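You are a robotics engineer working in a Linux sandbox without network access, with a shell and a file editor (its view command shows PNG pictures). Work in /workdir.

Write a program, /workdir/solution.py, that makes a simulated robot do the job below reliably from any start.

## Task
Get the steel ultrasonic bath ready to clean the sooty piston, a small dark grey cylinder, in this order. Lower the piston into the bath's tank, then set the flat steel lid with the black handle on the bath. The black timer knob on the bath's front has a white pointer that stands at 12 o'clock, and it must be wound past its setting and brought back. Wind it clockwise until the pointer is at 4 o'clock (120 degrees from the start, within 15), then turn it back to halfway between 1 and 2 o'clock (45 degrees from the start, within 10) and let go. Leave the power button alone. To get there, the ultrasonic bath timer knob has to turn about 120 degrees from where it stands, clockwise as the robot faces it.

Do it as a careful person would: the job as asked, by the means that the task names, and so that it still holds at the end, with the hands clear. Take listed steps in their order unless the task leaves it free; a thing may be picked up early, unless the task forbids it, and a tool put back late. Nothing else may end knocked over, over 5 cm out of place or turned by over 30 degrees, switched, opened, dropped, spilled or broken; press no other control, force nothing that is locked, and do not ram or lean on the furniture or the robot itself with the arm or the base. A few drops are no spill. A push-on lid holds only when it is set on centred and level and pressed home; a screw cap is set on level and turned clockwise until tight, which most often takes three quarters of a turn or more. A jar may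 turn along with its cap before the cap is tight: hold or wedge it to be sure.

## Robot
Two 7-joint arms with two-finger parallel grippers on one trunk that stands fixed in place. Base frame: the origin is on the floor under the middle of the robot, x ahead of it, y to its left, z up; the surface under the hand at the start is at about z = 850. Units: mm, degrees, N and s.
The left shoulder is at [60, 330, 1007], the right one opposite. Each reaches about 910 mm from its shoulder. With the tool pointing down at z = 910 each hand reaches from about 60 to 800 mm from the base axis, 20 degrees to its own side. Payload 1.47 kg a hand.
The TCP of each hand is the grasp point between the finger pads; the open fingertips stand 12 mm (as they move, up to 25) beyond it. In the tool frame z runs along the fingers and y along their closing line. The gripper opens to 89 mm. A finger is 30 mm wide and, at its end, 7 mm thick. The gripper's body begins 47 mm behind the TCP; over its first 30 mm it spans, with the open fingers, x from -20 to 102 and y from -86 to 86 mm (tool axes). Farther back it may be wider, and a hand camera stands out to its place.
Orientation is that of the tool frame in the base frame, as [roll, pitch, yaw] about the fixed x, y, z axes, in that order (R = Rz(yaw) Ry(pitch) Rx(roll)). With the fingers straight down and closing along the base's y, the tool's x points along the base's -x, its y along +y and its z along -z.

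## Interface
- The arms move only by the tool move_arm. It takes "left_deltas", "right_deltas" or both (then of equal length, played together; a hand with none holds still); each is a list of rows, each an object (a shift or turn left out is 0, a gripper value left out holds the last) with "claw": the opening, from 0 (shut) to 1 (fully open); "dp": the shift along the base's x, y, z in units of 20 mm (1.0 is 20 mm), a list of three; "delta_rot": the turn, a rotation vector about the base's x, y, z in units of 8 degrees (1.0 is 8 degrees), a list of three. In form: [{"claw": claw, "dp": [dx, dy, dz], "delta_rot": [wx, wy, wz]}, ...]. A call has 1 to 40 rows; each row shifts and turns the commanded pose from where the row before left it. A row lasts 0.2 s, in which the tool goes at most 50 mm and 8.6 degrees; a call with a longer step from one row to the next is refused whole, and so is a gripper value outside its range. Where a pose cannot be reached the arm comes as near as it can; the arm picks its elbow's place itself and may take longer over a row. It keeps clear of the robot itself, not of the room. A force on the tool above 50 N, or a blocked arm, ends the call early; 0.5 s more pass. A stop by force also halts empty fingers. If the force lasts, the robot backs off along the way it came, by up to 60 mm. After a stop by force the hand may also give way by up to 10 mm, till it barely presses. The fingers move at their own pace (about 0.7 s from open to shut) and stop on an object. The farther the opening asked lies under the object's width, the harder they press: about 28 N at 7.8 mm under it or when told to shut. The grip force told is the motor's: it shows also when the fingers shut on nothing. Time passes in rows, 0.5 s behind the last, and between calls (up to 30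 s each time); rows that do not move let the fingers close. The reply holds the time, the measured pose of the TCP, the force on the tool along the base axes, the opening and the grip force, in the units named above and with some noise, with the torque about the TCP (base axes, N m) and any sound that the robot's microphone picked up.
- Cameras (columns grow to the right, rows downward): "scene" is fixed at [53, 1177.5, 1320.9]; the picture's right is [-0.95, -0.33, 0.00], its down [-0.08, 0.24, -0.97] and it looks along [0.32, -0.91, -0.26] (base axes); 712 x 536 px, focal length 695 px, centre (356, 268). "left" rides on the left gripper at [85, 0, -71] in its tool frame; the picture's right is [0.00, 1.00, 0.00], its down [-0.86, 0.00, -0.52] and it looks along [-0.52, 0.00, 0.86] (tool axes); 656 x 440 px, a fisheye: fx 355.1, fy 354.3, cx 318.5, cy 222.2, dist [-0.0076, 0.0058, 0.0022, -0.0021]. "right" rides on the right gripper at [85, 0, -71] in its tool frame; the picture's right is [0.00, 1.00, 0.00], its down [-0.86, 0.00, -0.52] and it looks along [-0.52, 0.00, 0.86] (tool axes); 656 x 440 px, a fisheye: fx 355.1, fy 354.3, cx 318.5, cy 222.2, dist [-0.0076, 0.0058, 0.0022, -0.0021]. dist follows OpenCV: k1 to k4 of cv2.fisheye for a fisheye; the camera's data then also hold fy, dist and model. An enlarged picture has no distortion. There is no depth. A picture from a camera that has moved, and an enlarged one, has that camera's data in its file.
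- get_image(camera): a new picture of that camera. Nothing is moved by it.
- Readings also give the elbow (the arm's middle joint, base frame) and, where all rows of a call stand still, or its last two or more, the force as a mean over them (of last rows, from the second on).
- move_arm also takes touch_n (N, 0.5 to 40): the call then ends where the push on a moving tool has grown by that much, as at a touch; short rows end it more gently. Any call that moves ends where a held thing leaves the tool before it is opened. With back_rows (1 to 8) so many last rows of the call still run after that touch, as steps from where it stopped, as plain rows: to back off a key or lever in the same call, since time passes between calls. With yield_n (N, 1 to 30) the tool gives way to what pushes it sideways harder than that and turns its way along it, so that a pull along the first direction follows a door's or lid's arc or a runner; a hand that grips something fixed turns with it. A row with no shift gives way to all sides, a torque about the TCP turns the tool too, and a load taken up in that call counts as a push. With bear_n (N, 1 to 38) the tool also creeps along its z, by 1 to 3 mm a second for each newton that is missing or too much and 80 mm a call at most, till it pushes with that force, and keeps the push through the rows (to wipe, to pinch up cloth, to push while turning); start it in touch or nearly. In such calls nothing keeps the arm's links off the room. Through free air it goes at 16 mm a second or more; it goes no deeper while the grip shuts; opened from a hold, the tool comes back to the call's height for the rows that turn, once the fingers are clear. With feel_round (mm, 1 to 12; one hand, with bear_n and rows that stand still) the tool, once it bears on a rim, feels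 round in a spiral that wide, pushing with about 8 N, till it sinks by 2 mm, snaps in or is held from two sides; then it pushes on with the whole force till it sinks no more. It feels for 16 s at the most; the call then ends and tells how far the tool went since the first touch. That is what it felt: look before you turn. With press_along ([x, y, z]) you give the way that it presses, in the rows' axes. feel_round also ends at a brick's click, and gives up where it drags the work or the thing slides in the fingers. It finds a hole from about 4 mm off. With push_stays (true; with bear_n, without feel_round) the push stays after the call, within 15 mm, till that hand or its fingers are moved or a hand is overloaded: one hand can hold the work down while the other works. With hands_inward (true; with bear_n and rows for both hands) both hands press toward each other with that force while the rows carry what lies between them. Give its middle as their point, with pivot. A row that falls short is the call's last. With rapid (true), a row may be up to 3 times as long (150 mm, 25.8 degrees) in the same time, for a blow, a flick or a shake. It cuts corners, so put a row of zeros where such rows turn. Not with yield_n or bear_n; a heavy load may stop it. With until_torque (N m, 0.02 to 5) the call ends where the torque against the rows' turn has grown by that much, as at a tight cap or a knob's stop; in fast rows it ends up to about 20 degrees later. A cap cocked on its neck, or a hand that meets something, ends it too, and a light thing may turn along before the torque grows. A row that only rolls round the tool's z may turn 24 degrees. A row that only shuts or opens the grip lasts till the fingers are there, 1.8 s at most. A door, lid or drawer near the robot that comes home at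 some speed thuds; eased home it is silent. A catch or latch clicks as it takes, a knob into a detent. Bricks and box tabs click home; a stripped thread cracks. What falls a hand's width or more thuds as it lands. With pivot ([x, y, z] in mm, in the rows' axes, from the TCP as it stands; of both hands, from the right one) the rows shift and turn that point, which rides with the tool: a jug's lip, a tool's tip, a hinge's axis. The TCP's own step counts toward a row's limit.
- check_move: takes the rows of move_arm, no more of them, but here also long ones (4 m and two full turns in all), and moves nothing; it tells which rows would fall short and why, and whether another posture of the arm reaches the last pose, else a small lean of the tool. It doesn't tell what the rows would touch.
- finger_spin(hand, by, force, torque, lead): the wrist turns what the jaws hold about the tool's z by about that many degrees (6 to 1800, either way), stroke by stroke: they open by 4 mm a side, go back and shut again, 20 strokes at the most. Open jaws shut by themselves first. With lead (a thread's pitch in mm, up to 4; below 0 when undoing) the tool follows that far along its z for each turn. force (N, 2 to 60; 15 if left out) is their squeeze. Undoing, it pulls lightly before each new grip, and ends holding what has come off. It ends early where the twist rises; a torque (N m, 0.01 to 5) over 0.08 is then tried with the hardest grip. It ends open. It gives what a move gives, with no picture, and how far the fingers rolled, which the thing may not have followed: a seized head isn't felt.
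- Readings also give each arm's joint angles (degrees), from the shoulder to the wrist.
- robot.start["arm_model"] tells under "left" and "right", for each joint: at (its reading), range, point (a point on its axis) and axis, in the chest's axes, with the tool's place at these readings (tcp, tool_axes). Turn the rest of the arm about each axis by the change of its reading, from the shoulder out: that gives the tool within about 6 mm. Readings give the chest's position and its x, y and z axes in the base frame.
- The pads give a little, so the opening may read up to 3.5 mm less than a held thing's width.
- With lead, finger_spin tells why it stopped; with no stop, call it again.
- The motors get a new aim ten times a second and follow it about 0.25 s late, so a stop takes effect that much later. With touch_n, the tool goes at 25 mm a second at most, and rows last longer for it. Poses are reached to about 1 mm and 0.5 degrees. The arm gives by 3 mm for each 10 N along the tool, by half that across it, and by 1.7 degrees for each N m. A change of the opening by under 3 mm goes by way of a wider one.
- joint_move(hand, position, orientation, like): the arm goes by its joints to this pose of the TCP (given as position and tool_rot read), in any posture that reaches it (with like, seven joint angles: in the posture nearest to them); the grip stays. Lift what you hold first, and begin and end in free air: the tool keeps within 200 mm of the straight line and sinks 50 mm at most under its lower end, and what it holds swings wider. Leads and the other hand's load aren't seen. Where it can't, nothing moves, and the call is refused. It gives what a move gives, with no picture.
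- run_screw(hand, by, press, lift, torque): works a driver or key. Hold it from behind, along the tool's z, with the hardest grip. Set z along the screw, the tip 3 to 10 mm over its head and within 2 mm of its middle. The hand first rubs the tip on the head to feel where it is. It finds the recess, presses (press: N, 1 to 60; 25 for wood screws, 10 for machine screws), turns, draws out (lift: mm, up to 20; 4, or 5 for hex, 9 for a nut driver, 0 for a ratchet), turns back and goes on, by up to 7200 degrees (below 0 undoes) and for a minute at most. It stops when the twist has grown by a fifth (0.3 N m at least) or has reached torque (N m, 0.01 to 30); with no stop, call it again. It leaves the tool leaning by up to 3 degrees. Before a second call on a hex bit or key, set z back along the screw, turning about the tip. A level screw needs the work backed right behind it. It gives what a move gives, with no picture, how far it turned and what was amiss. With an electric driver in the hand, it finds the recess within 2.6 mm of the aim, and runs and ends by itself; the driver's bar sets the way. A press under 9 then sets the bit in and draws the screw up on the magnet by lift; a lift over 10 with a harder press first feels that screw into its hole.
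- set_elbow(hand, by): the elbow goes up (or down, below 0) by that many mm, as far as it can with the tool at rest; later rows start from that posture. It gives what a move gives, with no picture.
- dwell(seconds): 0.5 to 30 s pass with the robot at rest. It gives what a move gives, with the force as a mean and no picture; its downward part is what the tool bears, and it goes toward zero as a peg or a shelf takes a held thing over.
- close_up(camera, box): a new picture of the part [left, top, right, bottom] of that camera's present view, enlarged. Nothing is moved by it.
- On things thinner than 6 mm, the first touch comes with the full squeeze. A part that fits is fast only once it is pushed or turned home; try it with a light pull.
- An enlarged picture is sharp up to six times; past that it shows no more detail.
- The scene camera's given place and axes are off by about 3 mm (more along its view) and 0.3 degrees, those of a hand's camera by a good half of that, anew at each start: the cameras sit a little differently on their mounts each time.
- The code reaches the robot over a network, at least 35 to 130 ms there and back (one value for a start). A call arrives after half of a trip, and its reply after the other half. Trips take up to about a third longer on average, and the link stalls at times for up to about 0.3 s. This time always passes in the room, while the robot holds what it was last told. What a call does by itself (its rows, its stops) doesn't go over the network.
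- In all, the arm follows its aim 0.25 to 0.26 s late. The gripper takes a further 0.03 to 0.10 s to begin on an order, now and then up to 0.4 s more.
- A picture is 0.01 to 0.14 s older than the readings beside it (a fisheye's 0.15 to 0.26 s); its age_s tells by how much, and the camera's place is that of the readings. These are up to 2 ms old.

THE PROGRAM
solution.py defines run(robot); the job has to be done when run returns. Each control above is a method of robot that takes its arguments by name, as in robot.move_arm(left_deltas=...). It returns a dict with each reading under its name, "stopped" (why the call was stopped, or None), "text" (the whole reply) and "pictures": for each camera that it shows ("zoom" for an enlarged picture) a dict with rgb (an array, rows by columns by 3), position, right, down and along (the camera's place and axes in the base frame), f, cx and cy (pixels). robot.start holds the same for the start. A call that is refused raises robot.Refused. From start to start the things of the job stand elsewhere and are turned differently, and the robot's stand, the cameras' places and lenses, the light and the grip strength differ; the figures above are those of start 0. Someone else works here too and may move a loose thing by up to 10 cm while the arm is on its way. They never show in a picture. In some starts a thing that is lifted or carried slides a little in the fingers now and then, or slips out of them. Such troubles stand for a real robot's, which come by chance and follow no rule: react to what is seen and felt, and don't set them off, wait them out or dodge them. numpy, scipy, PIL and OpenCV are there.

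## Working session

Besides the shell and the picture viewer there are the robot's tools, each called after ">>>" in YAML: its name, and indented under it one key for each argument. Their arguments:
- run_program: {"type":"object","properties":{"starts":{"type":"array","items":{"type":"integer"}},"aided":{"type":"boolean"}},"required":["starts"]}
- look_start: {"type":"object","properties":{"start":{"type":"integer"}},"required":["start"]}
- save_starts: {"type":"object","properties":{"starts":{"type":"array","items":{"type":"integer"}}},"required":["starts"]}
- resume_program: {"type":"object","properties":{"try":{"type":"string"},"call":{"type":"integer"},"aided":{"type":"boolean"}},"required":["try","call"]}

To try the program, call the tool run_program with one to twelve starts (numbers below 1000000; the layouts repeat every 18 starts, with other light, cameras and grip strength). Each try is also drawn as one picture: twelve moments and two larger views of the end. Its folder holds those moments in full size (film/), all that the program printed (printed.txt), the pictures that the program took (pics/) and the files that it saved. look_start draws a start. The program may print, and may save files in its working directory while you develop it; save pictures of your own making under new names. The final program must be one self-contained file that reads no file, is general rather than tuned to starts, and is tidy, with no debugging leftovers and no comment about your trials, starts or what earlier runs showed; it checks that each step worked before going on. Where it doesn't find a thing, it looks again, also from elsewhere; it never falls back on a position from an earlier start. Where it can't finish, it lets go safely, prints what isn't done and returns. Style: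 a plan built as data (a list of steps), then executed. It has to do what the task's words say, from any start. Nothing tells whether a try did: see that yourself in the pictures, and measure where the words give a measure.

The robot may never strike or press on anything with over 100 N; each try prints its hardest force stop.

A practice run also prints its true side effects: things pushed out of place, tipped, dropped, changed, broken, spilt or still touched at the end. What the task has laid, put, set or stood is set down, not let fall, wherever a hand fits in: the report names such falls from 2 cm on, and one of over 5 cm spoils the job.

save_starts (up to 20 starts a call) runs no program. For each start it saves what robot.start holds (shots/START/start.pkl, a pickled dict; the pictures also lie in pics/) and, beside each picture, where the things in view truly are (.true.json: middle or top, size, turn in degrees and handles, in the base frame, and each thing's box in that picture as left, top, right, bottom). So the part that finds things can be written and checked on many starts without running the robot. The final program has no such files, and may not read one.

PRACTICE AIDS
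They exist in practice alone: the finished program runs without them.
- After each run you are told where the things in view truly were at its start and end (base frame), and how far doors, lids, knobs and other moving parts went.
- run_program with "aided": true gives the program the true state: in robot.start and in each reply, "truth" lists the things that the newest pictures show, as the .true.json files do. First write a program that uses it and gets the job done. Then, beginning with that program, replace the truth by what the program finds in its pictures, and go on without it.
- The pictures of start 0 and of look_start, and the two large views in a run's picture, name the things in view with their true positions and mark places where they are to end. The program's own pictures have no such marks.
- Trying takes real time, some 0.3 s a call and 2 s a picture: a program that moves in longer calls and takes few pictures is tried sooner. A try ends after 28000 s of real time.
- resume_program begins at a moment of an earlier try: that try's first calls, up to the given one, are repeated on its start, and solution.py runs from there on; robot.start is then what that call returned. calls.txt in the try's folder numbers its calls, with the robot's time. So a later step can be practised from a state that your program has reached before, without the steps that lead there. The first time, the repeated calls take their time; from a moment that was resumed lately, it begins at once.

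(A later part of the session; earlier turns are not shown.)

```bash
cd /workdir/dev && cat p4_job.py
```

```text
# ---------------------------------------------------------------- the steps

BENCH_PARTS = [(620, 0), (330, 300), (330, -300), (600, 450), (600, -450), (250, 650), (250, -650)]


class Job:
    """What is known about the things, and the steps that handle them."""

    def __init__(self, robot):
        self.hands = [Hand(robot, name) for name in HANDS]
        for hand in self.hands:
            hand.calibrate(robot.start["pictures"][hand.name])
        self.views = [hand.view(robot.start["pictures"][hand.name]) for hand in self.hands]
        self.bath = self.thing = self.stance = None
        self.way = self.first_place = self.last_known = self.tank_view = None
        self.carrying = False
        self.blocked = Counter()
        self.mistaken = []

    @property
    def route(self):
        return self.way.route(self.bath, self.thing)

    def make_room_for(self, hand):
        for other in self.hands:
            if other is not hand:
                other.park()

    def begin(self, ways):
        """Choose a way of handling the thing and bring its hand to where it starts."""
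        self.way = None
        for way, joints in ranked(ways, self.bath, self.thing, self.blocked)[:8]:
            route = way.route(self.bath, self.thing)
            self.make_room_for(way.hand)
            try:
                way.hand.swing_to(route.ready, joints)
            except Blocked:
                continue
            if way.hand.can_drive(route):
                self.way = way
                return way.hand
        raise Trouble("neither hand has a way to it")

    def outlooks(self, places, stand_off):
        """The latest wide views; then new ones, of the places given and of every part of the bench."""
        if self.views:
            yield self.views
        parts = [shift(x, y, BENCH) for x, y in BENCH_PARTS]
        if places:
            parts.sort(key=partial(apart, places[0]))
        for place in places + parts:
            point = place[:3, 3]
            for hand in sorted(self.hands, key=lambda hand: np.linalg.norm(point - hand.shoulder) + 120 * hand.parked):
                pose = hand.outlook(point, stand_off)
                try:
                    self.make_room_for(hand)
                    hand.swing_to(pose, hand.follow([[pose]])[0][0])
                except Blocked:
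                    continue
                hand.rest()
                self.views = [hand.view()]
                yield self.views
                break

    def search(self, seek, *places, stand_off=60, sure=0.0):
        """Look about till something is found that matches well enough to be sure; else take the best."""
        best = None
        for views in self.outlooks([place for place in places if place is not None], stand_off):
            best = best_of([best, seek(views)])
            if best and best.match > sure:
                break
        if not best:
            raise Trouble("it is not to be seen from any side")
        return best

    def find_bath(self):
        self.bath = self.search(seek_bath, self.bath, stand_off=350).pose

    def measure_bath(self, view):
        """Measure the bath's place anew in a close view from above."""
        found = fit(bath_outline, self.bath, [view], (8, 8, 0, 0, 0, 3))
        if found.match < 0.6 or found.seen < 0.4:
            raise Trouble("the bath is not where it was seen")
        self.bath = found.pose

    def rate_outside(self, views, pose, stance):
        """What speaks for the piston being here, before the bath: its colours, and nearness to where it last was."""
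        if within(pose, self.bath, BATH_HALF + 14) or (pose - self.bath)[:3, 3] @ self.bath[:3, 0] > 0:
            return -1.0
        near = 0.0 if self.last_known is None else np.clip(1.5 - apart(pose, self.last_known) / 200, 0, 1)
        doubt = sum(apart(pose, spot) < 30 and stance is seen_as for spot, seen_as in self.mistaken)
        return piston_colours(views, pose, stance, self.bath) + 0.15 * (near - doubt)

    def rate_in_tank(self, views, pose, stance):
        return 0.15 * (apart(pose, self.last_known) < 30) if within(pose, self.bath, TANK_HALF - 12) else -1.0

    def seek_outside(self, views):
        floors = [(BENCH, WORKSPACE)]
        if all(view.position[0] < MOUNT_FRONT for view in views):
            floors.append((MOUNT, MOUNT_AREA))
        return best_of(seek_piston(views, *floor, self.rate_outside, 0.95) for floor in floors)

    def find_piston(self):
        places = [] if self.last_known is None else [self.last_known, shift(*MOUNT_AREA[0], MOUNT)]
        self.thing, _, self.stance = self.search(self.seek_outside, *places, sure=1.15)
        if self.last_known is None:
            self.last_known = self.first_place = self.thing

    def sight_piston_from_above(self):
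        views = [self.way.hand.view()]
        found = piston_near(views, self.thing, self.stance, 10)
        if found.match + min(piston_colours(views, found.pose, self.stance, self.bath), 0.45) < 0.88:
            self.mistaken.append((self.thing, self.stance))
            raise Trouble("the piston is not as it was seen", views)
        self.thing = self.last_known = found.pose

    def sight_piston_between_fingers(self):
        found = piston_near([self.way.hand.view()], self.thing, self.stance, 6)
        if found.match < 0.45:
            self.mistaken.append((self.thing, self.stance))
            raise Trouble("the piston is not between the fingers")
        self.thing = self.last_known = found.pose

    def close_on_thing(self):
        hand = self.way.hand
        hand.grip(0)
        hand.rest()
        if not hand.holds(self.way.width):
            raise Trouble(f"the fingers closed to {hand.opening:.0f} mm, not to {self.way.width:.0f}")

    def carry_on(self, *route, **pace):
        self.way.hand.move(*route, **pace)
        if not self.way.hand.holds(self.way.width):
            raise Trouble("it is no longer held as it was taken")

    def take_piston(self):
        hand = self.way.hand
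        hand.grip(self.way.width + PISTON_ROOM)
        if hand.feel(self.route.hover, step=5):
            raise Blocked("the hand met something above the piston")
        self.sight_piston_from_above()
        if hand.feel(raised(self.route.take, 40), self.route.take, step=5):
            raise Blocked("the fingers met something beside the piston")
        self.sight_piston_between_fingers()
        if hand.distance_to(self.route.take) > 3:
            hand.move(self.route.take, step=5)
        self.close_on_thing()
        self.carrying = True
        self.carry_on(self.route.lift, step=30)

    def set_piston_down(self, approach, put):
        """Lower the piston till it rests where it is meant to, and let go."""
        hand = self.way.hand
        touched = hand.feel(*approach, step=5) or hand.feel(put, raised(put, -10), force=3, step=1.5)
        if not touched or hand.distance_to(put) > 18:
            raise Blocked("the piston did not come to rest where it should")
        hand.grip(self.way.width + PISTON_RELEASE)
        self.carrying, self.last_known = False, hand.pose @ np.linalg.inv(self.route.take) @ self.thing

    def move_piston(self):
        """Take the piston, set it down in the open and find it there."""
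        self.begin(moving_ways(self.hands, self.bath, self.thing, self.stance, self.first_place))
        self.take_piston()
        hand, route = self.way.hand, self.route
        hand.feel(route.front, step=5)
        below = raised(hand.aim, route.put[2, 3] - hand.aim[2, 3])
        self.set_piston_down([raised(below, 8)], below)
        hand.move(ready_above(hand.aim))
        hand.grip(FULL_OPENING)
        self.views = []
        self.find_piston()

    def reach_for_piston(self):
        """Bring a hand over the piston; where none can take it from there into the tank, move it first."""
        try:
            self.begin(piston_ways(self.hands, self.bath, self.thing, self.stance))
        except Trouble:
            self.mistaken.append((self.thing, self.stance))
            self.move_piston()
            self.begin(piston_ways(self.hands, self.bath, self.thing, self.stance))

    def lower_piston(self):
        hand, route = self.way.hand, self.route
        self.carry_on(route.front, route.over, step=30)
        piston = box_points((-25, 25), (-25, 25), (-30, 25))
        self.measure_bath(hand.view(held=[carry(np.linalg.inv(route.take) @ self.thing, piston)]))
        route = self.route
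        self.set_piston_down([route.over, route.inside, backed(route.put, 8)], route.put)
        hand.move(backed(hand.aim, 40), route.over, step=15)
        hand.grip(FULL_OPENING)

    def look_into_tank(self):
        hand, route = self.way.hand, self.route
        if hand.distance_to(route.over) > 10:
            hand.move(route.away, route.over)
        self.tank_view = hand.view()
        hand.move(route.away)
        self.measure_bath(self.tank_view)

    def check_piston(self):
        tank = self.bath[:2, 3], (120, 120)
        if not seek_piston([self.tank_view], self.bath[2, 3] - TANK_DEPTH, tank, self.rate_in_tank, 0.58):
            raise Trouble("the piston is not to be seen in the tank")
        self.last_known = None

    def find_lid(self):
        before_bath = self.bath @ shift(-250, 0, -BATH_HEIGHT)
        self.thing = self.last_known = self.search(
            partial(seek_lid, bath=self.bath), self.last_known, before_bath, self.bath).pose

    def pick_lid(self):
        hand = self.begin(lid_ways(self.hands, self.bath, self.thing))
        hand.move(self.route.hover)
        found = seek_lid([hand.view()], self.bath)
        if not found or apart(found.pose, self.thing) > 20:
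            raise Trouble("the lid is not where it was seen")
        turned = abs(wrapped(heading(found.pose[:, 0]) - heading(self.thing[:, 0]))) > 90
        self.thing = found.pose @ turn("z", 180 * turned)
        take = self.route.take
        hand.grip(HANDLE_OPENING)
        hand.move(backed(take, 40))
        if hand.feel(take):
            if hand.distance_to(take) > 8:
                raise Blocked("the fingers met something before they were round the handle")
            hand.move(backed(hand.aim, 3))
        if fit(lid_outline, self.thing, [hand.view()], (6, 6, 6, 0, 0, 2)).match < 0.5:
            raise Trouble("the lid is not under the fingers")
        self.close_on_thing()
        self.carrying = True
        self.carry_on(self.route.clear, step=10)

    def levelled_route(self):
        """The lid's route, made up for any turn that the lid has taken between the fingers."""
        hand, route = self.way.hand, self.route
        outline = partial(outline_in, np.linalg.inv(route.put) @ self.bath, lid_outline)
        found = fit(outline, hand.pose, [hand.view()], (4, 2, 5, 1, 18, 1), 8)
        if found.match > 0.6 and np.linalg.norm(difference(hand.pose, found.pose)[1]) > 3:
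            slide = np.linalg.inv(found.pose) @ hand.pose
            levelled = {name: getattr(route, name) @ slide for name in ("front", "over", "low", "put")}
            if hand.can_drive(levelled.values()):
                return route._replace(**levelled)
        return route

    def set_lid(self):
        hand = self.way.hand
        self.carry_on(self.route.lift, self.route.front, step=25, step_degrees=6)
        route = self.levelled_route()
        self.carry_on(route.front, route.over, step=25, step_degrees=6)
        low = route.low
        if hand.feel(raised(route.over, low[2, 3] - route.over[2, 3]), force=4):
            hand.move(raised(hand.aim, 8))
            low = raised(low, hand.aim[2, 3] - low[2, 3])
        if hand.feel(low, force=3):
            raise Blocked("the lid met something over the bath")
        if not hand.feel(raised(route.put, -10), step=1.5) or hand.pose[2, 3] > route.put[2, 3] + 22:
            raise Blocked("the lid did not come to rest on the rim")
        hand.grip(HANDLE_OPENING)
        self.carrying = False
        self.last_known = self.bath
        hand.move(backed(hand.aim, 40), step=15)
        hand.move(route.look, step=25)
        hand.grip(FULL_OPENING)

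    def check_lid(self):
        found = seek_lid([self.way.hand.view()], self.bath)
        if not found:
            raise Trouble("the lid is not to be seen on the bath")
        self.last_known = found.pose
        miss = np.linalg.norm((found.pose - self.bath)[:3, 3])
        twist = abs(wrapped(heading(found.pose[:, 0]) - heading(self.bath[:, 0]), 180))
        if miss > 9 or twist > 4:
            raise Trouble(f"the lid is off by {miss:.0f} mm and {twist:.0f} degrees")

    def face_knob(self):
        self.thing = self.bath @ shift(*KNOB_AT)
        hand = self.begin(knob_ways(self.hands))
        hand.move(self.route.look)
        self.thing = knob_near(hand.view(), self.thing, 7)
        hand.grip(KNOB_OPENING)

    def reach_round_knob(self):
        hand = self.way.hand
        if hand.feel(self.route.take):
            short = hand.distance_to(self.route.take)
            if short > 5:
                raise Blocked("the fingers met something before they were round the knob")
            self.thing = self.thing @ shift(-short - 2.5)
            hand.move(self.route.take)

    def roll_round_knob(self, angle):
        hand, knob = self.way.hand, self.thing
        grasp = np.linalg.inv(knob) @ self.route.take
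        now = Rotation.from_matrix((np.linalg.inv(knob) @ hand.aim @ np.linalg.inv(grasp))[:3, :3])
        angles = np.linspace(now.as_rotvec(degrees=True)[0], angle, 2 + int(STROKE / 4))[1:]
        hand.move(*(knob @ turn("x", part) @ grasp for part in angles))

    def stroke_knob(self, angle):
        hand = self.way.hand
        self.reach_round_knob()
        self.roll_round_knob(-angle / 2)
        self.close_on_thing()
        self.roll_round_knob(angle / 2)
        hand.grip(KNOB_OPENING)
        self.roll_round_knob(0)
        hand.move(self.route.look, step=10)

    def turn_knob(self, target):
        """Turn in short strokes and read the pointer after each, since a detent may draw the freed knob on."""
        for strokes_left in range(6, -1, -1):
            missing = target - pointer_angle(self.way.hand.view(), self.thing)
            if abs(missing) < (4 if strokes_left else 7):
                return
            if not strokes_left:
                raise Trouble(f"the pointer stayed {abs(missing):.0f} degrees from its mark")
            self.stroke_knob(np.clip(missing, -STROKE, STROKE))

    def leave_knob(self):
        self.way.hand.move(self.route.ready)
        self.way.hand.grip(FULL_OPENING)

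    def put_back(self):
        """Set what is held down where it was taken from, or else right below."""
        hand, route = self.way.hand, self.route
        try:
            hand.withdraw()
            over_bath = hand.distance_to(self.bath) < np.linalg.norm((ready_above(route.front) - self.bath)[:3, 3])
            hand.move(*[route.front] * int(over_bath), route.lift, raised(route.take, 25), step=25)
        except Blocked as trouble:
            print(f"On the way back: {trouble}.")
        hand.feel(raised(hand.aim, min(BENCH, route.take[2, 3] - 10) - hand.aim[2, 3]), force=4, step=5)

    def get_clear(self, trouble):
        """After a trouble: let go safely and bring the working hand up into free air."""
        self.views = trouble.views
        if self.way is None:
            return
        hand = self.way.hand
        self.blocked[hand.name, self.way.kind] += isinstance(trouble, Blocked)
        try:
            hand.rest()
            if self.carrying and hand.opening < 3:
                self.last_known = shift(*hand.pose[:2, 3], BENCH)
            elif self.carrying:
                self.put_back()
        except Trouble as further:
            print(f"While putting it back: {further}.")
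        self.carrying = False
        try:
            if hand.squeeze > 3:
                hand.grip(min(max(hand.opening, self.way.width) + 12, FULL_OPENING))
            hand.withdraw()
            hand.grip(FULL_OPENING)
        except Trouble as further:
            print(f"While getting clear: {further}.")


# ---------------------------------------------------------------- the plan

Step = namedtuple("Step", "name action back_to")
WOUND, SETTING = 120.0, 45.0
TRIES = 7

PLAN = [
    Step("find the bath", Job.find_bath, "find the bath"),
    Step("find the piston", Job.find_piston, "find the piston"),
    Step("reach for the piston", Job.reach_for_piston, "find the piston"),
    Step("pick up the piston", Job.take_piston, "find the piston"),
    Step("lower the piston into the tank", Job.lower_piston, "look into the tank"),
    Step("look into the tank", Job.look_into_tank, "find the bath"),
    Step("see the piston in the tank", Job.check_piston, "find the piston"),
    Step("find the lid", Job.find_lid, "find the lid"),
    Step("pick up the lid", Job.pick_lid, "find the lid"),
    Step("set the lid on the bath", Job.set_lid, "see the lid square on the bath"),
    Step("see the lid square on the bath", Job.check_lid, "find the lid"),
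    Step("face the timer knob", Job.face_knob, "face the timer knob"),
    Step("wind the knob to 4 o'clock", partial(Job.turn_knob, target=WOUND), "face the timer knob"),
    Step("turn the knob back to its setting", partial(Job.turn_knob, target=SETTING), "face the timer knob"),
    Step("take the hand away", Job.leave_knob, "take the hand away"),
]


def run(robot):
    job = Job(robot)
    names = [step.name for step in PLAN]
    failures, index = Counter(), 0
    while index < len(PLAN):
        step = PLAN[index]
        try:
            step.action(job)
            index += 1
        except Trouble as trouble:
            print(f"Could not {step.name}: {trouble}.")
            job.get_clear(trouble)
            failures[step.name] += 1
            index = names.index(step.back_to)
            if failures[step.name] >= TRIES:
                print("Not done: " + "; ".join(names[index:]) + ".")
                return
    print("Done: the piston is in the tank, the lid is on and the timer is set.")
```

>>> run_program:
  starts: [108000,108001,108002,108003,108004,108005,108006,108007,108008]

```text
start 108000: the program ran to its end; ended at 219 s after 97 calls; force stops 0; side effects: none; picture: runs/041_start108000/film.png
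truly, at the start (base frame, mm): sooty piston middle [229.0, 7.0, 873.0], turned 47.0 degrees; bath lid middle [325.0, 492.0, 866.0], turned -105.0 degrees; ultrasonic bath middle [650.0, 160.0, 940.0], turned -90.0 degrees; ultrasonic bath timer knob middle [553.0, 126.0, 882.0], turned to 0.0 degrees (shut 0.0, open 270.0); degreaser bottle trigger middle [640.0, 9.0, 1030.0], turned to -0.0 degrees (shut 0.0, open 20.0); new spark plug middle [510.0, -30.0, 894.0], turned -90.0 degrees; brass jet block middle [350.0, -180.0, 858.0], turned -90.0 degrees; spark plug stand middle [510.0, -30.0, 861.0], turned -90.0 degrees; new air filter middle [500.0, -200.0, 877.0], turned -86.0 degrees; degreaser bottle middle [650.0, -20.0, 962.0], turned -70.0 degrees
truly, at the end (base frame, mm): bath lid middle [651.0, 158.0, 1046.0], turned -90.0 degrees; ultrasonic bath middle [649.0, 160.0, 940.0], turned -90.0 degrees; ultrasonic bath timer knob middle [553.0, 126.0, 882.0], turned to 43.4 degrees (shut 0.0, open 270.0); degreaser bottle trigger middle [640.0, 9.0, 1030.0], turned to -0.0 degrees (shut 0.0, open 20.0); ultrasonic bath power button middle [559.0, 65.0, 876.0], slid to -0.0 (shut 0.0, open 2.0); new spark plug middle [510.0, -30.0, 894.0], turned -90.0 degrees; spare sprocket middle [350.0, -650.0, 852.0], turned -90.0 degrees; spark plug stand middle [510.0, -30.0, 861.0], turned -90.0 degrees; sponge middle [350.0, -500.0, 866.0]; degreaser bottle middle [650.0, -20.0, 962.0], turned -70.0 degrees; brass jet block middle [350.0, -180.0, 858.0], turned -90.0 degrees; new air filter middle [500.0, -200.0, 877.0], turned -86.0 degrees
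truly, parts that move: ultrasonic bath timer knob turns from 0 (shut) to 270 (open) degrees: 0 at the start, 0 to 121.2 on the way, 43.4 at the end; degreaser bottle trigger turns from 0 (shut) to 20 (open) degrees: -0 at the start, -0 to -0 on the way, -0 at the end; ultrasonic bath power button slides from 0 (shut) to 2 (open) mm: -0 at the start, -0 to -0 on the way, -0 at the end; bottom third small-parts cabinet drawer slides from 0 (shut) to 125 (open) mm: 0 at the start, 0 to 0 on the way, 0 at the end; bottom second small-parts cabinet drawer slides from 0 (shut) to 125 (open) mm: 0 at the start, 0 to 0 on the way, 0 at the end; bottom right small-parts cabinet drawer slides from 0 (shut) to 125 (open) mm: 0 at the start, 0 to 0 on the way, 0 at the end; kitchen scale tare button slides from 0 (shut) to 2 (open) mm: -0 at the start, -0 to -0 on the way, -0 at the end; vice jaw slides from 0 (shut) to 80 (open) mm: 0 at the start, 0 to 0 on the way, 0 at the end
Done: the piston is in the tank, the lid is on and the timer is set.

start 108001: the program ran to its end; ended at 274 s after 124 calls; force stops 0; side effects: none; picture: runs/041_start108001/film.png
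truly, at the start (base frame, mm): sooty piston middle [279.0, -201.0, 873.0], turned 35.0 degrees; bath lid middle [330.0, 341.0, 866.0], turned -171.0 degrees; ultrasonic bath middle [650.0, 160.0, 940.0], turned -90.0 degrees; ultrasonic bath timer knob middle [553.0, 126.0, 882.0], turned to 0.0 degrees (shut 0.0, open 270.0); degreaser bottle trigger middle [640.0, 9.0, 1030.0], turned to -0.0 degrees (shut 0.0, open 20.0); new spark plug middle [510.0, -30.0, 894.0], turned -90.0 degrees; brass jet block middle [350.0, -180.0, 858.0], turned -90.0 degrees; spark plug stand middle [510.0, -30.0, 861.0], turned -90.0 degrees; new air filter middle [500.0, -200.0, 877.0], turned -86.0 degrees; degreaser bottle middle [650.0, -20.0, 962.0], turned -70.0 degrees
truly, at the end (base frame, mm): bath lid middle [651.0, 160.0, 1046.0], turned -89.0 degrees; ultrasonic bath middle [649.0, 160.0, 940.0], turned -90.0 degrees; ultrasonic bath timer knob middle [553.0, 126.0, 882.0], turned to 46.6 degrees (shut 0.0, open 270.0); degreaser bottle trigger middle [640.0, 9.0, 1030.0], turned to -0.0 degrees (shut 0.0, open 20.0); ultrasonic bath power button middle [559.0, 65.0, 876.0], slid to -0.0 (shut 0.0, open 2.0); new spark plug middle [510.0, -30.0, 894.0], turned -90.0 degrees; spare sprocket middle [350.0, -650.0, 852.0], turned -90.0 degrees; spark plug stand middle [510.0, -30.0, 861.0], turned -90.0 degrees; sponge middle [350.0, -500.0, 866.0]; degreaser bottle middle [650.0, -20.0, 962.0], turned -70.0 degrees; spindle nut middle [648.0, 316.0, 859.0], turned 170.0 degrees; new air filter middle [500.0, -200.0, 877.0], turned -86.0 degrees
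truly, parts that move: ultrasonic bath timer knob turns from 0 (shut) to 270 (open) degrees: 0 at the start, 0 to 120.2 on the way, 46.6 at the end; degreaser bottle trigger turns from 0 (shut) to 20 (open) degrees: -0 at the start, -0 to -0 on the way, -0 at the end; ultrasonic bath power button slides from 0 (shut) to 2 (open) mm: -0 at the start, -0 to -0 on the way, -0 at the end; bottom third small-parts cabinet drawer slides from 0 (shut) to 125 (open) mm: 0 at the start, 0 to 0 on the way, 0 at the end; bottom second small-parts cabinet drawer slides from 0 (shut) to 125 (open) mm: 0 at the start, 0 to 0 on the way, 0 at the end; vice jaw slides from 0 (shut) to 80 (open) mm: 0 at the start, 0 to 0 on the way, 0 at the end; bottom right small-parts cabinet drawer slides from 0 (shut) to 125 (open) mm: 0 at the start, 0 to 0 on the way, 0 at the end; third third small-parts cabinet drawer slides from 0 (shut) to 125 (open) mm: 0 at the start, 0 to 0 on the way, 0 at the end
Could not see the lid square on the bath: the lid is not to be seen on the bath.
Done: the piston is in the tank, the lid is on and the timer is set.

start 108002: the program ran to its end; ended at 316 s after 147 calls; force stops 0; side effects: none; picture: runs/041_start108002/film.png
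truly, at the start (base frame, mm): sooty piston middle [260.0, -27.0, 873.0], turned 154.0 degrees; bath lid middle [315.0, 439.0, 866.0], turned 51.0 degrees; ultrasonic bath middle [650.0, 160.0, 940.0], turned -90.0 degrees; ultrasonic bath timer knob middle [553.0, 126.0, 882.0], turned to 0.0 degrees (shut 0.0, open 270.0); degreaser bottle trigger middle [640.0, 9.0, 1030.0], turned to -0.0 degrees (shut 0.0, open 20.0); new spark plug middle [510.0, -30.0, 894.0], turned -90.0 degrees; brass jet block middle [350.0, -180.0, 858.0], turned -90.0 degrees; new air filter middle [500.0, -200.0, 877.0], turned -86.0 degrees; spark plug stand middle [510.0, -30.0, 861.0], turned -90.0 degrees; degreaser bottle middle [650.0, -20.0, 962.0], turned -70.0 degrees; measuring jug middle [650.0, -220.0, 922.0], turned -70.0 degrees
truly, at the end (base frame, mm): bath lid middle [650.0, 158.0, 1046.0], turned 90.0 degrees; ultrasonic bath middle [649.0, 160.0, 940.0], turned -90.0 degrees; ultrasonic bath timer knob middle [553.0, 126.0, 882.0], turned to 44.6 degrees (shut 0.0, open 270.0); degreaser bottle trigger middle [640.0, 9.0, 1030.0], turned to -0.0 degrees (shut 0.0, open 20.0); ultrasonic bath power button middle [559.0, 65.0, 876.0], slid to -0.0 (shut 0.0, open 2.0); new spark plug middle [510.0, -30.0, 894.0], turned -90.0 degrees; spare sprocket middle [350.0, -650.0, 852.0], turned -90.0 degrees; spark plug stand middle [510.0, -30.0, 861.0], turned -90.0 degrees; sponge middle [350.0, -500.0, 866.0]; degreaser bottle middle [650.0, -20.0, 962.0], turned -70.0 degrees; spindle nut middle [648.0, 316.0, 859.0], turned 170.0 degrees; new air filter middle [500.0, -200.0, 877.0], turned -86.0 degrees; brass jet block middle [350.0, -180.0, 858.0], turned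 -90.0 degrees
truly, parts that move: ultrasonic bath timer knob turns from 0 (shut) to 270 (open) degrees: 0 at the start, 0 to 117.8 on the way, 44.6 at the end; degreaser bottle trigger turns from 0 (shut) to 20 (open) degrees: -0 at the start, -0 to -0 on the way, -0 at the end; ultrasonic bath power button slides from 0 (shut) to 2 (open) mm: -0 at the start, -0 to -0 on the way, -0 at the end; bottom third small-parts cabinet drawer slides from 0 (shut) to 125 (open) mm: 0 at the start, 0 to 0 on the way, 0 at the end; bottom second small-parts cabinet drawer slides from 0 (shut) to 125 (open) mm: 0 at the start, 0 to 0 on the way, 0 at the end; bottom right small-parts cabinet drawer slides from 0 (shut) to 125 (open) mm: 0 at the start, 0 to 0 on the way, 0 at the end; kitchen scale tare button slides from 0 (shut) to 2 (open) mm: -0 at the start, -0 to -0 on the way, -0 at the end; vice jaw slides from 0 (shut) to 80 (open) mm: 0 at the start, 0 to 0 on the way, 0 at the end
Could not lower the piston into the tank: it slipped out of the left hand.
Could not see the piston in the tank: the piston is not to be seen in the tank.
Could not pick up the lid: the lid is not under the fingers.
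Done: the piston is in the tank, the lid is on and the timer is set.

start 108003: the program ran to its end; ended at 217 s after 97 calls; force stops 0; side effects: none; picture: runs/041_start108003/film.png
truly, at the start (base frame, mm): sooty piston middle [529.0, -73.0, 873.0], turned 54.0 degrees; bath lid middle [560.0, 333.0, 866.0], turned 19.0 degrees; ultrasonic bath middle [750.0, 60.0, 940.0], turned -90.0 degrees; ultrasonic bath timer knob middle [653.0, 26.0, 882.0], turned to 0.0 degrees (shut 0.0, open 270.0); brass jet block middle [450.0, -280.0, 858.0], turned -90.0 degrees; new spark plug middle [610.0, -130.0, 894.0], turned -90.0 degrees; degreaser bottle trigger middle [740.0, -91.0, 1030.0], turned to -0.0 degrees (shut 0.0, open 20.0); spark plug stand middle [610.0, -130.0, 861.0], turned -90.0 degrees
truly, at the end (base frame, mm): bath lid middle [750.0, 57.0, 1046.0], turned 89.0 degrees; ultrasonic bath middle [749.0, 60.0, 940.0], turned -90.0 degrees; ultrasonic bath timer knob middle [653.0, 26.0, 882.0], turned to 42.3 degrees (shut 0.0, open 270.0); degreaser bottle trigger middle [740.0, -91.0, 1030.0], turned to -0.0 degrees (shut 0.0, open 20.0); ultrasonic bath power button middle [659.0, -35.0, 876.0], slid to -0.0 (shut 0.0, open 2.0); new spark plug middle [610.0, -130.0, 894.0], turned -90.0 degrees; spark plug stand middle [610.0, -130.0, 861.0], turned -90.0 degrees; degreaser bottle middle [750.0, -120.0, 962.0], turned -70.0 degrees; sponge middle [450.0, -600.0, 866.0]; spare sprocket middle [450.0, -750.0, 852.0], turned -90.0 degrees; spindle nut middle [748.0, 216.0, 859.0], turned 170.0 degrees; brass jet block middle [450.0, -280.0, 858.0], turned -90.0 degrees; new air filter middle [600.0, -300.0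, 877.0], turned -86.0 degrees
truly, parts that move: ultrasonic bath timer knob turns from 0 (shut) to 270 (open) degrees: 0 at the start, 0 to 120.2 on the way, 42.3 at the end; degreaser bottle trigger turns from 0 (shut) to 20 (open) degrees: -0 at the start, -0 to -0 on the way, -0 at the end; ultrasonic bath power button slides from 0 (shut) to 2 (open) mm: -0 at the start, -0 to -0 on the way, -0 at the end; kitchen scale tare button slides from 0 (shut) to 2 (open) mm: -0 at the start, -0 to -0 on the way, -0 at the end; bottom third small-parts cabinet drawer slides from 0 (shut) to 125 (open) mm: 0 at the start, 0 to 0 on the way, 0 at the end; bottom second small-parts cabinet drawer slides from 0 (shut) to 125 (open) mm: 0 at the start, 0 to 0 on the way, 0 at the end; bottom right small-parts cabinet drawer slides from 0 (shut) to 125 (open) mm: 0 at the start, 0 to 0 on the way, 0 at the end; vice jaw slides from 0 (shut) to 80 (open) mm: 0 at the start, 0 to 0 on the way, 0 at the end
Done: the piston is in the tank, the lid is on and the timer is set.

start 108004: the program ran to its end; ended at 226 s after 100 calls; force stops 0; side effects: none; picture: runs/041_start108004/film.png
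truly, at the start (base frame, mm): sooty piston middle [544.0, -146.0, 873.0], turned 86.0 degrees; bath lid middle [476.0, 157.0, 866.0], turned -12.0 degrees; ultrasonic bath middle [749.0, -40.0, 940.0], turned -90.0 degrees; ultrasonic bath timer knob middle [653.0, -74.0, 882.0], turned to 0.0 degrees (shut 0.0, open 270.0); brass jet block middle [450.0, -380.0, 858.0], turned -90.0 degrees; new spark plug middle [610.0, -230.0, 894.0], turned -90.0 degrees; degreaser bottle trigger middle [739.0, -191.0, 1030.0], turned to -0.0 degrees (shut 0.0, open 20.0)
truly, at the end (base frame, mm): bath lid middle [746.0, -46.0, 1046.0], turned -90.0 degrees; ultrasonic bath middle [749.0, -41.0, 940.0], turned -90.0 degrees; ultrasonic bath timer knob middle [653.0, -74.0, 882.0], turned to 44.1 degrees (shut 0.0, open 270.0); degreaser bottle trigger middle [739.0, -191.0, 1030.0], turned to -0.0 degrees (shut 0.0, open 20.0); ultrasonic bath power button middle [659.0, -135.0, 876.0], slid to -0.0 (shut 0.0, open 2.0); new spark plug middle [610.0, -230.0, 894.0], turned -90.0 degrees; spark plug stand middle [610.0, -230.0, 861.0], turned -90.0 degrees; degreaser bottle middle [750.0, -220.0, 962.0], turned -70.0 degrees; sponge middle [450.0, -700.0, 866.0]; brass jet block middle [450.0, -380.0, 858.0], turned -90.0 degrees; new air filter middle [600.0, -400.0, 877.0], turned -86.0 degrees; spare sprocket middle [450.0, -850.0, 852.0], turned -90.0 degrees
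truly, parts that move: ultrasonic bath timer knob turns from 0 (shut) to 270 (open) degrees: 0 at the start, 0 to 116.4 on the way, 44.1 at the end; degreaser bottle trigger turns from 0 (shut) to 20 (open) degrees: -0 at the start, -0 to -0 on the way, -0 at the end; vice jaw slides from 0 (shut) to 80 (open) mm: 0 at the start, 0 to 0 on the way, 0 at the end; vice screw bar turns from 0 (shut) to 200 (open) degrees: 0 at the start, 0 to 0 on the way, 0 at the end; ultrasonic bath power button slides from 0 (shut) to 2 (open) mm: -0 at the start, -0 to -0 on the way, -0 at the end; kitchen scale tare button slides from 0 (shut) to 2 (open) mm: -0 at the start, -0 to -0 on the way, -0 at the end; bottom third small-parts cabinet drawer slides from 0 (shut) to 125 (open) mm: 0 at the start, 0 to 0 on the way, 0 at the end; bottom second small-parts cabinet drawer slides from 0 (shut) to 125 (open) mm: 0 at the start, 0 to 0 on the way, 0 at the end
Done: the piston is in the tank, the lid is on and the timer is set.

start 108005: the program ran to its end; ended at 266 s after 119 calls; force stops 0; side effects: none; picture: runs/041_start108005/film.png
truly, at the start (base frame, mm): sooty piston middle [463.0, -141.0, 873.0], turned -74.0 degrees; bath lid middle [429.0, 639.0, 866.0], turned -94.0 degrees; ultrasonic bath middle [700.0, 310.0, 940.0], turned -90.0 degrees; ultrasonic bath timer knob middle [603.0, 276.0, 882.0], turned to 0.0 degrees (shut 0.0, open 270.0); brass jet block middle [400.0, -30.0, 858.0], turned -90.0 degrees
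truly, at the end (base frame, mm): bath lid middle [695.0, 309.0, 1046.0], turned -89.0 degrees; ultrasonic bath middle [699.0, 310.0, 940.0], turned -90.0 degrees; ultrasonic bath timer knob middle [603.0, 276.0, 882.0], turned to 45.6 degrees (shut 0.0, open 270.0); degreaser bottle trigger middle [690.0, 159.0, 1030.0], turned to -0.0 degrees (shut 0.0, open 20.0); ultrasonic bath power button middle [609.0, 215.0, 876.0], slid to -0.0 (shut 0.0, open 2.0); new spark plug middle [560.0, 120.0, 894.0], turned -90.0 degrees; spark plug stand middle [560.0, 120.0, 861.0], turned -90.0 degrees; degreaser bottle middle [700.0, 130.0, 962.0], turned -70.0 degrees; spare sprocket middle [400.0, -500.0, 852.0], turned -90.0 degrees; old spark plug middle [423.0, -864.0, 969.0], turned -84.0 degrees; spindle nut middle [698.0, 466.0, 859.0], turned 170.0 degrees; rusty footrest bar middle [382.0, -873.0, 859.0], turned -90.0 degrees; new air filter middle [550.0, -50.0, 877.0], turned -86.0 degrees; sponge middle [400.0, -350.0, 866.0]
truly, parts that move: ultrasonic bath timer knob turns from 0 (shut) to 270 (open) degrees: 0 at the start, 0 to 119.5 on the way, 45.6 at the end; degreaser bottle trigger turns from 0 (shut) to 20 (open) degrees: -0 at the start, -0 to -0 on the way, -0 at the end; kitchen scale tare button slides from 0 (shut) to 2 (open) mm: -0 at the start, -0 to -0 on the way, -0 at the end; ultrasonic bath power button slides from 0 (shut) to 2 (open) mm: -0 at the start, -0 to -0 on the way, -0 at the end; bottom third small-parts cabinet drawer slides from 0 (shut) to 125 (open) mm: 0 at the start, 0 to 0 on the way, 0 at the end; bottom second small-parts cabinet drawer slides from 0 (shut) to 125 (open) mm: 0 at the start, 0 to 0 on the way, 0 at the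 end; bottom right small-parts cabinet drawer slides from 0 (shut) to 125 (open) mm: 0 at the start, 0 to 0 on the way, 0 at the end; vice jaw slides from 0 (shut) to 80 (open) mm: 0 at the start, 0 to 0 on the way, 0 at the end
Could not set the lid on the bath: it slipped out of the left hand.
Could not see the lid square on the bath: the lid is off by 413 mm and 3 degrees.
Done: the piston is in the tank, the lid is on and the timer is set.

start 108006: the program ran to its end; ended at 264 s after 113 calls; force stops 0; side effects: none; picture: runs/041_start108006/film.png
truly, at the start (base frame, mm): sooty piston middle [315.0, -278.0, 873.0], turned 21.0 degrees; bath lid middle [389.0, 208.0, 866.0], turned 98.0 degrees; ultrasonic bath middle [649.0, -140.0, 940.0], turned -90.0 degrees; ultrasonic bath timer knob middle [553.0, -174.0, 882.0], turned to 0.0 degrees (shut 0.0, open 270.0); degreaser bottle trigger middle [639.0, -291.0, 1030.0], turned to -0.0 degrees (shut 0.0, open 20.0); spindle nut middle [648.0, 16.0, 859.0], turned 170.0 degrees; wheel spindle middle [644.0, 110.0, 859.0], turned -88.0 degrees; M8 x 30 bolt middle [894.0, 45.0, 1287.0], turned 0.0 degrees; bottom left small-parts cabinet drawer middle [895.0, 45.0, 1299.0], slid to 0.0 (shut 0.0, open 125.0); new spark plug middle [510.0, -330.0, 894.0], turned -90.0 degrees; bottom second small-parts cabinet drawer middle [895.0, -52.0, 1299.0], slid to 0.0 (shut 0.0, open 125.0); ultrasonic bath power button middle [559.0, -235.0, 876.0], slid to -0.0 (shut 0.0, open 2.0)
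truly, at the end (base frame, mm): bath lid middle [652.0, -138.0, 1046.0], turned 89.0 degrees; ultrasonic bath middle [649.0, -140.0, 940.0], turned -90.0 degrees; ultrasonic bath timer knob middle [553.0, -174.0, 882.0], turned to 42.7 degrees (shut 0.0, open 270.0); degreaser bottle trigger middle [639.0, -291.0, 1030.0], turned to -0.0 degrees (shut 0.0, open 20.0); ultrasonic bath power button middle [559.0, -235.0, 876.0], slid to -0.0 (shut 0.0, open 2.0); new spark plug middle [510.0, -330.0, 894.0], turned -90.0 degrees; spark plug stand middle [510.0, -330.0, 861.0], turned -90.0 degrees; degreaser bottle middle [650.0, -320.0, 962.0], turned -70.0 degrees; brass jet block middle [350.0, -480.0, 858.0], turned -90.0 degrees; sponge middle [350.0, -800.0, 866.0]; open grease tin middle [510.0, -640.0, 868.0], turned -90.0 degrees; new air filter middle [500.0, -500.0, 877.0], turned -86.0 degrees
truly, parts that move: ultrasonic bath timer knob turns from 0 (shut) to 270 (open) degrees: 0 at the start, 0 to 119.4 on the way, 42.7 at the end; degreaser bottle trigger turns from 0 (shut) to 20 (open) degrees: -0 at the start, -0 to -0 on the way, -0 at the end; bottom left small-parts cabinet drawer slides from 0 (shut) to 125 (open) mm: 0 at the start, 0 to 0 on the way, 0 at the end; bottom second small-parts cabinet drawer slides from 0 (shut) to 125 (open) mm: 0 at the start, 0 to 0 on the way, 0 at the end; ultrasonic bath power button slides from 0 (shut) to 2 (open) mm: -0 at the start, -0 to -0 on the way, -0 at the end; vice jaw slides from 0 (shut) to 80 (open) mm: 0 at the start, 0 to 0 on the way, 0 at the end; vice screw bar turns from 0 (shut) to 200 (open) degrees: 0 at the start, 0 to 0 on the way, 0 at the end; bottom third small-parts cabinet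 drawer slides from 0 (shut) to 125 (open) mm: 0 at the start, 0 to 0 on the way, 0 at the end
Could not pick up the piston: the piston is not between the fingers.
Done: the piston is in the tank, the lid is on and the timer is set.

start 108007: the program ran to its end; ended at 283 s after 123 calls; force stops 0; side effects: none; picture: runs/041_start108007/film.png
truly, at the start (base frame, mm): sooty piston middle [369.0, -203.0, 873.0], turned 88.0 degrees; bath lid middle [375.0, 594.0, 866.0], turned -155.0 degrees; ultrasonic bath middle [700.0, 210.0, 940.0], turned -90.0 degrees; ultrasonic bath timer knob middle [603.0, 176.0, 882.0], turned to 0.0 degrees (shut 0.0, open 270.0); degreaser bottle trigger middle [690.0, 59.0, 1030.0], turned to -0.0 degrees (shut 0.0, open 20.0); new spark plug middle [560.0, 20.0, 894.0], turned -90.0 degrees; new air filter middle [550.0, -150.0, 877.0], turned -86.0 degrees; brass jet block middle [400.0, -130.0, 858.0], turned -90.0 degrees; spark plug stand middle [560.0, 20.0, 861.0], turned -90.0 degrees; degreaser bottle middle [700.0, 30.0, 962.0], turned -70.0 degrees; measuring jug middle [700.0, -170.0, 922.0], turned -70.0 degrees; open grease tin middle [560.0, -290.0, 868.0], turned -90.0 degrees
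truly, at the end (base frame, mm): bath lid middle [702.0, 211.0, 1046.0], turned -89.0 degrees; ultrasonic bath middle [699.0, 209.0, 940.0], turned -90.0 degrees; ultrasonic bath timer knob middle [603.0, 176.0, 882.0], turned to 46.2 degrees (shut 0.0, open 270.0); degreaser bottle trigger middle [690.0, 59.0, 1030.0], turned to -0.0 degrees (shut 0.0, open 20.0); ultrasonic bath power button middle [609.0, 115.0, 876.0], slid to -0.0 (shut 0.0, open 2.0); new spark plug middle [560.0, 20.0, 894.0], turned -90.0 degrees; spark plug stand middle [560.0, 20.0, 861.0], turned -90.0 degrees; degreaser bottle middle [700.0, 30.0, 962.0], turned -70.0 degrees; spare sprocket middle [400.0, -600.0, 852.0], turned -90.0 degrees; sponge middle [400.0, -450.0, 866.0]; new air filter middle [550.0, -150.0, 877.0], turned -86.0 degrees; brass jet block middle [400.0, -130.0, 858.0], turned -90.0 degrees; old spark plug middle [423.0, -964.0, 969.0], turned -84.0 degrees
truly, parts that move: ultrasonic bath timer knob turns from 0 (shut) to 270 (open) degrees: 0 at the start, 0 to 120.4 on the way, 46.2 at the end; degreaser bottle trigger turns from 0 (shut) to 20 (open) degrees: -0 at the start, -0 to -0 on the way, -0 at the end; ultrasonic bath power button slides from 0 (shut) to 2 (open) mm: -0 at the start, -0 to -0 on the way, -0 at the end; vice screw bar turns from 0 (shut) to 200 (open) degrees: 0 at the start, 0 to 0 on the way, 0 at the end; vice jaw slides from 0 (shut) to 80 (open) mm: 0 at the start, 0 to 0 on the way, 0 at the end; bottom third small-parts cabinet drawer slides from 0 (shut) to 125 (open) mm: 0 at the start, 0 to 0 on the way, 0 at the end; bottom second small-parts cabinet drawer slides from 0 (shut) to 125 (open) mm: 0 at the start, 0 to 0 on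 the way, 0 at the end; bottom right small-parts cabinet drawer slides from 0 (shut) to 125 (open) mm: 0 at the start, 0 to 0 on the way, 0 at the end
Could not pick up the piston: it slipped out of the left hand.
Done: the piston is in the tank, the lid is on and the timer is set.

start 108008: the program ran to its end; ended at 258 s after 116 calls; force stops 0; side effects: none; picture: runs/041_start108008/film.png
truly, at the start (base frame, mm): sooty piston middle [248.0, -206.0, 873.0], turned -92.0 degrees; bath lid middle [308.0, 113.0, 866.0], turned 98.0 degrees; ultrasonic bath middle [650.0, -140.0, 940.0], turned -90.0 degrees; ultrasonic bath timer knob middle [553.0, -174.0, 882.0], turned to 0.0 degrees (shut 0.0, open 270.0); degreaser bottle trigger middle [640.0, -291.0, 1030.0], turned to -0.0 degrees (shut 0.0, open 20.0); new spark plug middle [510.0, -330.0, 894.0], turned -90.0 degrees; spindle nut middle [648.0, 16.0, 859.0], turned 170.0 degrees; wheel spindle middle [644.0, 110.0, 859.0], turned -88.0 degrees; spark plug stand middle [510.0, -330.0, 861.0], turned -90.0 degrees; ultrasonic bath power button middle [559.0, -235.0, 876.0], slid to -0.0 (shut 0.0, open 2.0); bottom left small-parts cabinet drawer middle [895.0, 45.0, 1299.0], slid to 0.0 (shut 0.0, open 125.0); brass jet block middle [350.0, -480.0, 858.0], turned -90.0 degrees
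truly, at the end (base frame, mm): bath lid middle [648.0, -138.0, 1046.0], turned 90.0 degrees; ultrasonic bath middle [649.0, -140.0, 940.0], turned -90.0 degrees; ultrasonic bath timer knob middle [553.0, -174.0, 882.0], turned to 42.7 degrees (shut 0.0, open 270.0); degreaser bottle trigger middle [640.0, -291.0, 1030.0], turned to -0.0 degrees (shut 0.0, open 20.0); ultrasonic bath power button middle [559.0, -235.0, 876.0], slid to -0.0 (shut 0.0, open 2.0); new spark plug middle [510.0, -330.0, 894.0], turned -90.0 degrees; spark plug stand middle [510.0, -330.0, 861.0], turned -90.0 degrees; degreaser bottle middle [650.0, -320.0, 962.0], turned -70.0 degrees; brass jet block middle [350.0, -480.0, 858.0], turned -90.0 degrees; sponge middle [350.0, -800.0, 866.0]; open grease tin middle [510.0, -640.0, 868.0], turned -90.0 degrees; new air filter middle [500.0, -500.0, 877.0], turned -86.0 degrees
truly, parts that move: ultrasonic bath timer knob turns from 0 (shut) to 270 (open) degrees: 0 at the start, 0 to 118.7 on the way, 42.7 at the end; degreaser bottle trigger turns from 0 (shut) to 20 (open) degrees: -0 at the start, -0 to -0 on the way, -0 at the end; ultrasonic bath power button slides from 0 (shut) to 2 (open) mm: -0 at the start, -0 to -0 on the way, -0 at the end; bottom left small-parts cabinet drawer slides from 0 (shut) to 125 (open) mm: 0 at the start, 0 to 0 on the way, 0 at the end; vice jaw slides from 0 (shut) to 80 (open) mm: 0 at the start, 0 to 0 on the way, 0 at the end; vice screw bar turns from 0 (shut) to 200 (open) degrees: 0 at the start, 0 to 0 on the way, 0 at the end; bottom third small-parts cabinet drawer slides from 0 (shut) to 125 (open) mm: 0 at the start, 0 to 0 on the way, 0 at the end; bottom second small-parts cabinet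 drawer slides from 0 (shut) to 125 (open) mm: 0 at the start, 0 to 0 on the way, 0 at the end
Could not pick up the piston: the piston is not between the fingers.
Done: the piston is in the tank, the lid is on and the timer is set.
```

```bash
cd /workdir && cat dev/t_tank.py; python dev/t_tank.py '041_start*'; cat dev/t_pics.py; ls runs/041_start108001 runs/041_start108001/pics; cat runs/041_start108001/calls.txt | head -130
```

```text
import glob, json, sys, numpy as np, cv2
from PIL import Image
runs = sorted(sum([glob.glob(f"/workdir/runs/{p}") for p in sys.argv[1:]], []))
tiles=[]
for r in runs:
    items=[]
    for j in sorted(glob.glob(r+'/pics/*.json')):
        if j.endswith('.true.json') or '/000_' in j: continue
        d=json.load(open(j)); items.append((j,d))
    # the two views taken from the same place just over the rim (before and after lowering)
    pick=None
    for (a,da),(b,db) in zip(items,items[1:]):
        pa,pb=np.array(da['position']),np.array(db['position'])
        if np.linalg.norm(pa-pb)<14 and 1090<pb[2]<1230 and db['along'][2]<-0.8: pick=b
    if pick is None:
        im=np.zeros((220,328,3),np.uint8)
    else:
        im=np.array(Image.open(pick[:-5]+'.png').convert('RGB'))
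        im=cv2.resize(im[0:330,80:572],(328,220),interpolation=cv2.INTER_AREA)
        im=(255*(im/255.)**0.7).astype(np.uint8)
    cv2.putText(im,r.split('start')[-1],(4,16),0,0.55,(255,255,0),2)
    tiles.append(im)
while len(tiles)%4: tiles.append(np.zeros_like(tiles[0]))
Image.fromarray(np.vstack([np.hstack(tiles[i:i+4]) for i in range(0,len(tiles),4)])).save('/tmp/tank.png')
import glob, json, sys, numpy as np, cv2
from PIL import Image
tiles=[]
for spec in sys.argv[1:]:
    r,a,b=spec.split(':')
    items=[j for j in sorted(glob.glob(f'/workdir/runs/{r}/pics/*.png')) if '/000_' not in j][int(a):int(b)]
    for j in items:
        im=cv2.resize(np.array(Image.open(j).convert('RGB')),(328,220),interpolation=cv2.INTER_AREA)
        im=(255*(im/255.)**0.75).astype(np.uint8)
        cv2.putText(im,r[-5:]+' '+j.split('/')[-1][:5],(4,16),0,0.5,(255,255,0),2); tiles.append(im)
while len(tiles)%4: tiles.append(np.zeros_like(tiles[0]))
Image.fromarray(np.vstack([np.hstack(tiles[i:i+4]) for i in range(0,len(tiles),4)])).save('/tmp/p.png')
runs/041_start108001:
calls.txt
film
film.png
pics
printed.txt
solution.py

runs/041_start108001/pics:
000_left.json
000_left.png
000_right.json
000_right.png
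000_scene.json
000_scene.png
010_left.json
010_left.png
013_left.json
013_left.png
019_left.json
019_left.png
028_left.json
028_left.png
034_left.json
034_left.png
039_left.json
039_left.png
046_left.json
046_left.png
057_left.json
057_left.png
063_left.json
063_left.png
068_left.json
068_left.png
073_left.json
073_left.png
079_left.json
079_left.png
089_left.json
089_left.png
094_left.json
094_left.png
096_left.json
096_left.png
107_left.json
107_left.png
117_left.json
117_left.png
128_left.json
128_left.png
129_left.json
129_left.png
139_left.json
139_left.png
149_left.json
149_left.png
1 14.7 s joint_move
2 17.9 s move_arm
3 21.5 s joint_move
4 21.6 s check_move
5 22.8 s move_arm
6 28.8 s move_arm
7 29.0 s get_image
8 34.3 s move_arm
9 34.4 s get_image
10 36.2 s move_arm
11 37.3 s dwell
12 39.8 s move_arm
13 44.8 s move_arm
14 44.9 s get_image
15 51.9 s move_arm
16 54.3 s move_arm
17 55.5 s move_arm
18 58.7 s move_arm
19 59.9 s move_arm
20 60.0 s get_image
21 62.0 s move_arm
22 75.9 s joint_move
23 76.1 s check_move
24 77.9 s move_arm
25 78.0 s get_image
26 84.0 s move_arm
27 85.5 s move_arm
28 88.3 s move_arm
29 88.4 s get_image
30 89.7 s move_arm
31 90.9 s dwell
32 92.5 s move_arm
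33 97.9 s move_arm
34 98.0 s get_image
35 101.2 s move_arm
36 103.0 s move_arm
37 105.0 s move_arm
38 107.7 s move_arm
39 108.7 s move_arm
40 110.3 s move_arm
41 112.5 s move_arm
42 113.9 s move_arm
43 114.1 s get_image
44 120.3 s dwell
45 121.1 s move_arm
46 123.6 s joint_move
47 124.7 s dwell
48 124.8 s get_image
49 132.9 s joint_move
50 133.0 s check_move
51 134.2 s move_arm
52 134.3 s get_image
53 140.4 s move_arm
54 141.8 s move_arm
55 144.7 s move_arm
56 144.9 s get_image
57 146.1 s move_arm
58 147.2 s dwell
59 148.4 s move_arm
60 149.8 s move_arm
61 149.9 s get_image
62 151.4 s move_arm
63 152.3 s move_arm
64 153.1 s move_arm
65 155.6 s move_arm
66 156.6 s move_arm
67 158.2 s move_arm
68 160.5 s move_arm
69 161.7 s move_arm
70 161.8 s get_image
71 169.8 s joint_move
72 170.0 s check_move
73 172.4 s move_arm
74 172.5 s get_image
75 173.8 s move_arm
76 173.9 s get_image
77 177.1 s move_arm
78 180.5 s move_arm
79 181.8 s move_arm
80 182.9 s dwell
81 186.4 s move_arm
82 187.8 s move_arm
83 191.2 s move_arm
84 193.3 s move_arm
85 193.4 s get_image
86 196.5 s move_arm
87 200.0 s move_arm
88 201.0 s move_arm
89 202.1 s dwell
90 205.5 s move_arm
91 207.0 s move_arm
92 210.4 s move_arm
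93 212.5 s move_arm
94 212.6 s get_image
95 215.8 s move_arm
96 219.2 s move_arm
97 220.2 s move_arm
98 221.3 s dwell
99 224.8 s move_arm
100 225.8 s move_arm
101 229.2 s move_arm
102 231.2 s move_arm
103 231.4 s get_image
104 231.6 s get_image
105 234.7 s move_arm
106 238.2 s move_arm
107 239.2 s move_arm
108 240.3 s dwell
109 243.7 s move_arm
110 245.2 s move_arm
111 248.6 s move_arm
112 250.7 s move_arm
113 250.8 s get_image
114 253.9 s move_arm
115 257.3 s move_arm
116 258.4 s move_arm
117 259.5 s dwell
118 263.0 s move_arm
119 264.0 s move_arm
120 267.4 s move_arm
121 269.5 s move_arm
122 269.6 s get_image
123 272.1 s move_arm
124 273.4 s move_arm
```

View /tmp/tank.png

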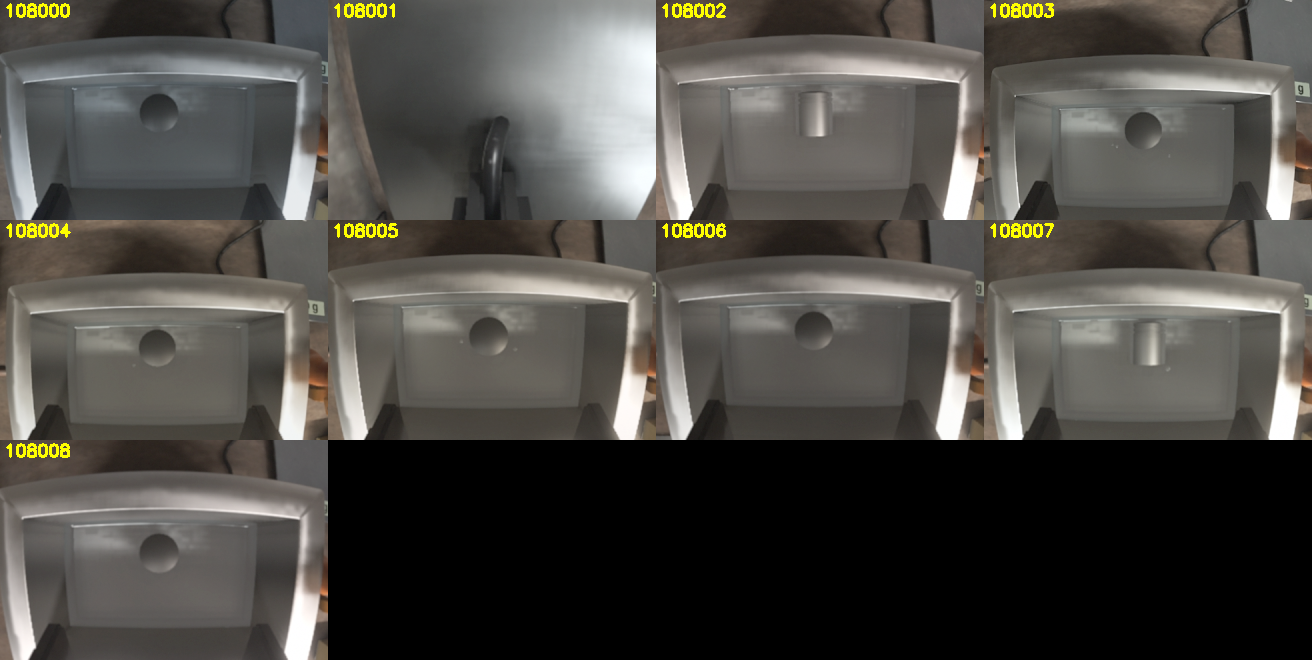

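```bash
cd /workdir && python dev/t_pics.py 041_start108001:0:16
```

```text
(no output)
```

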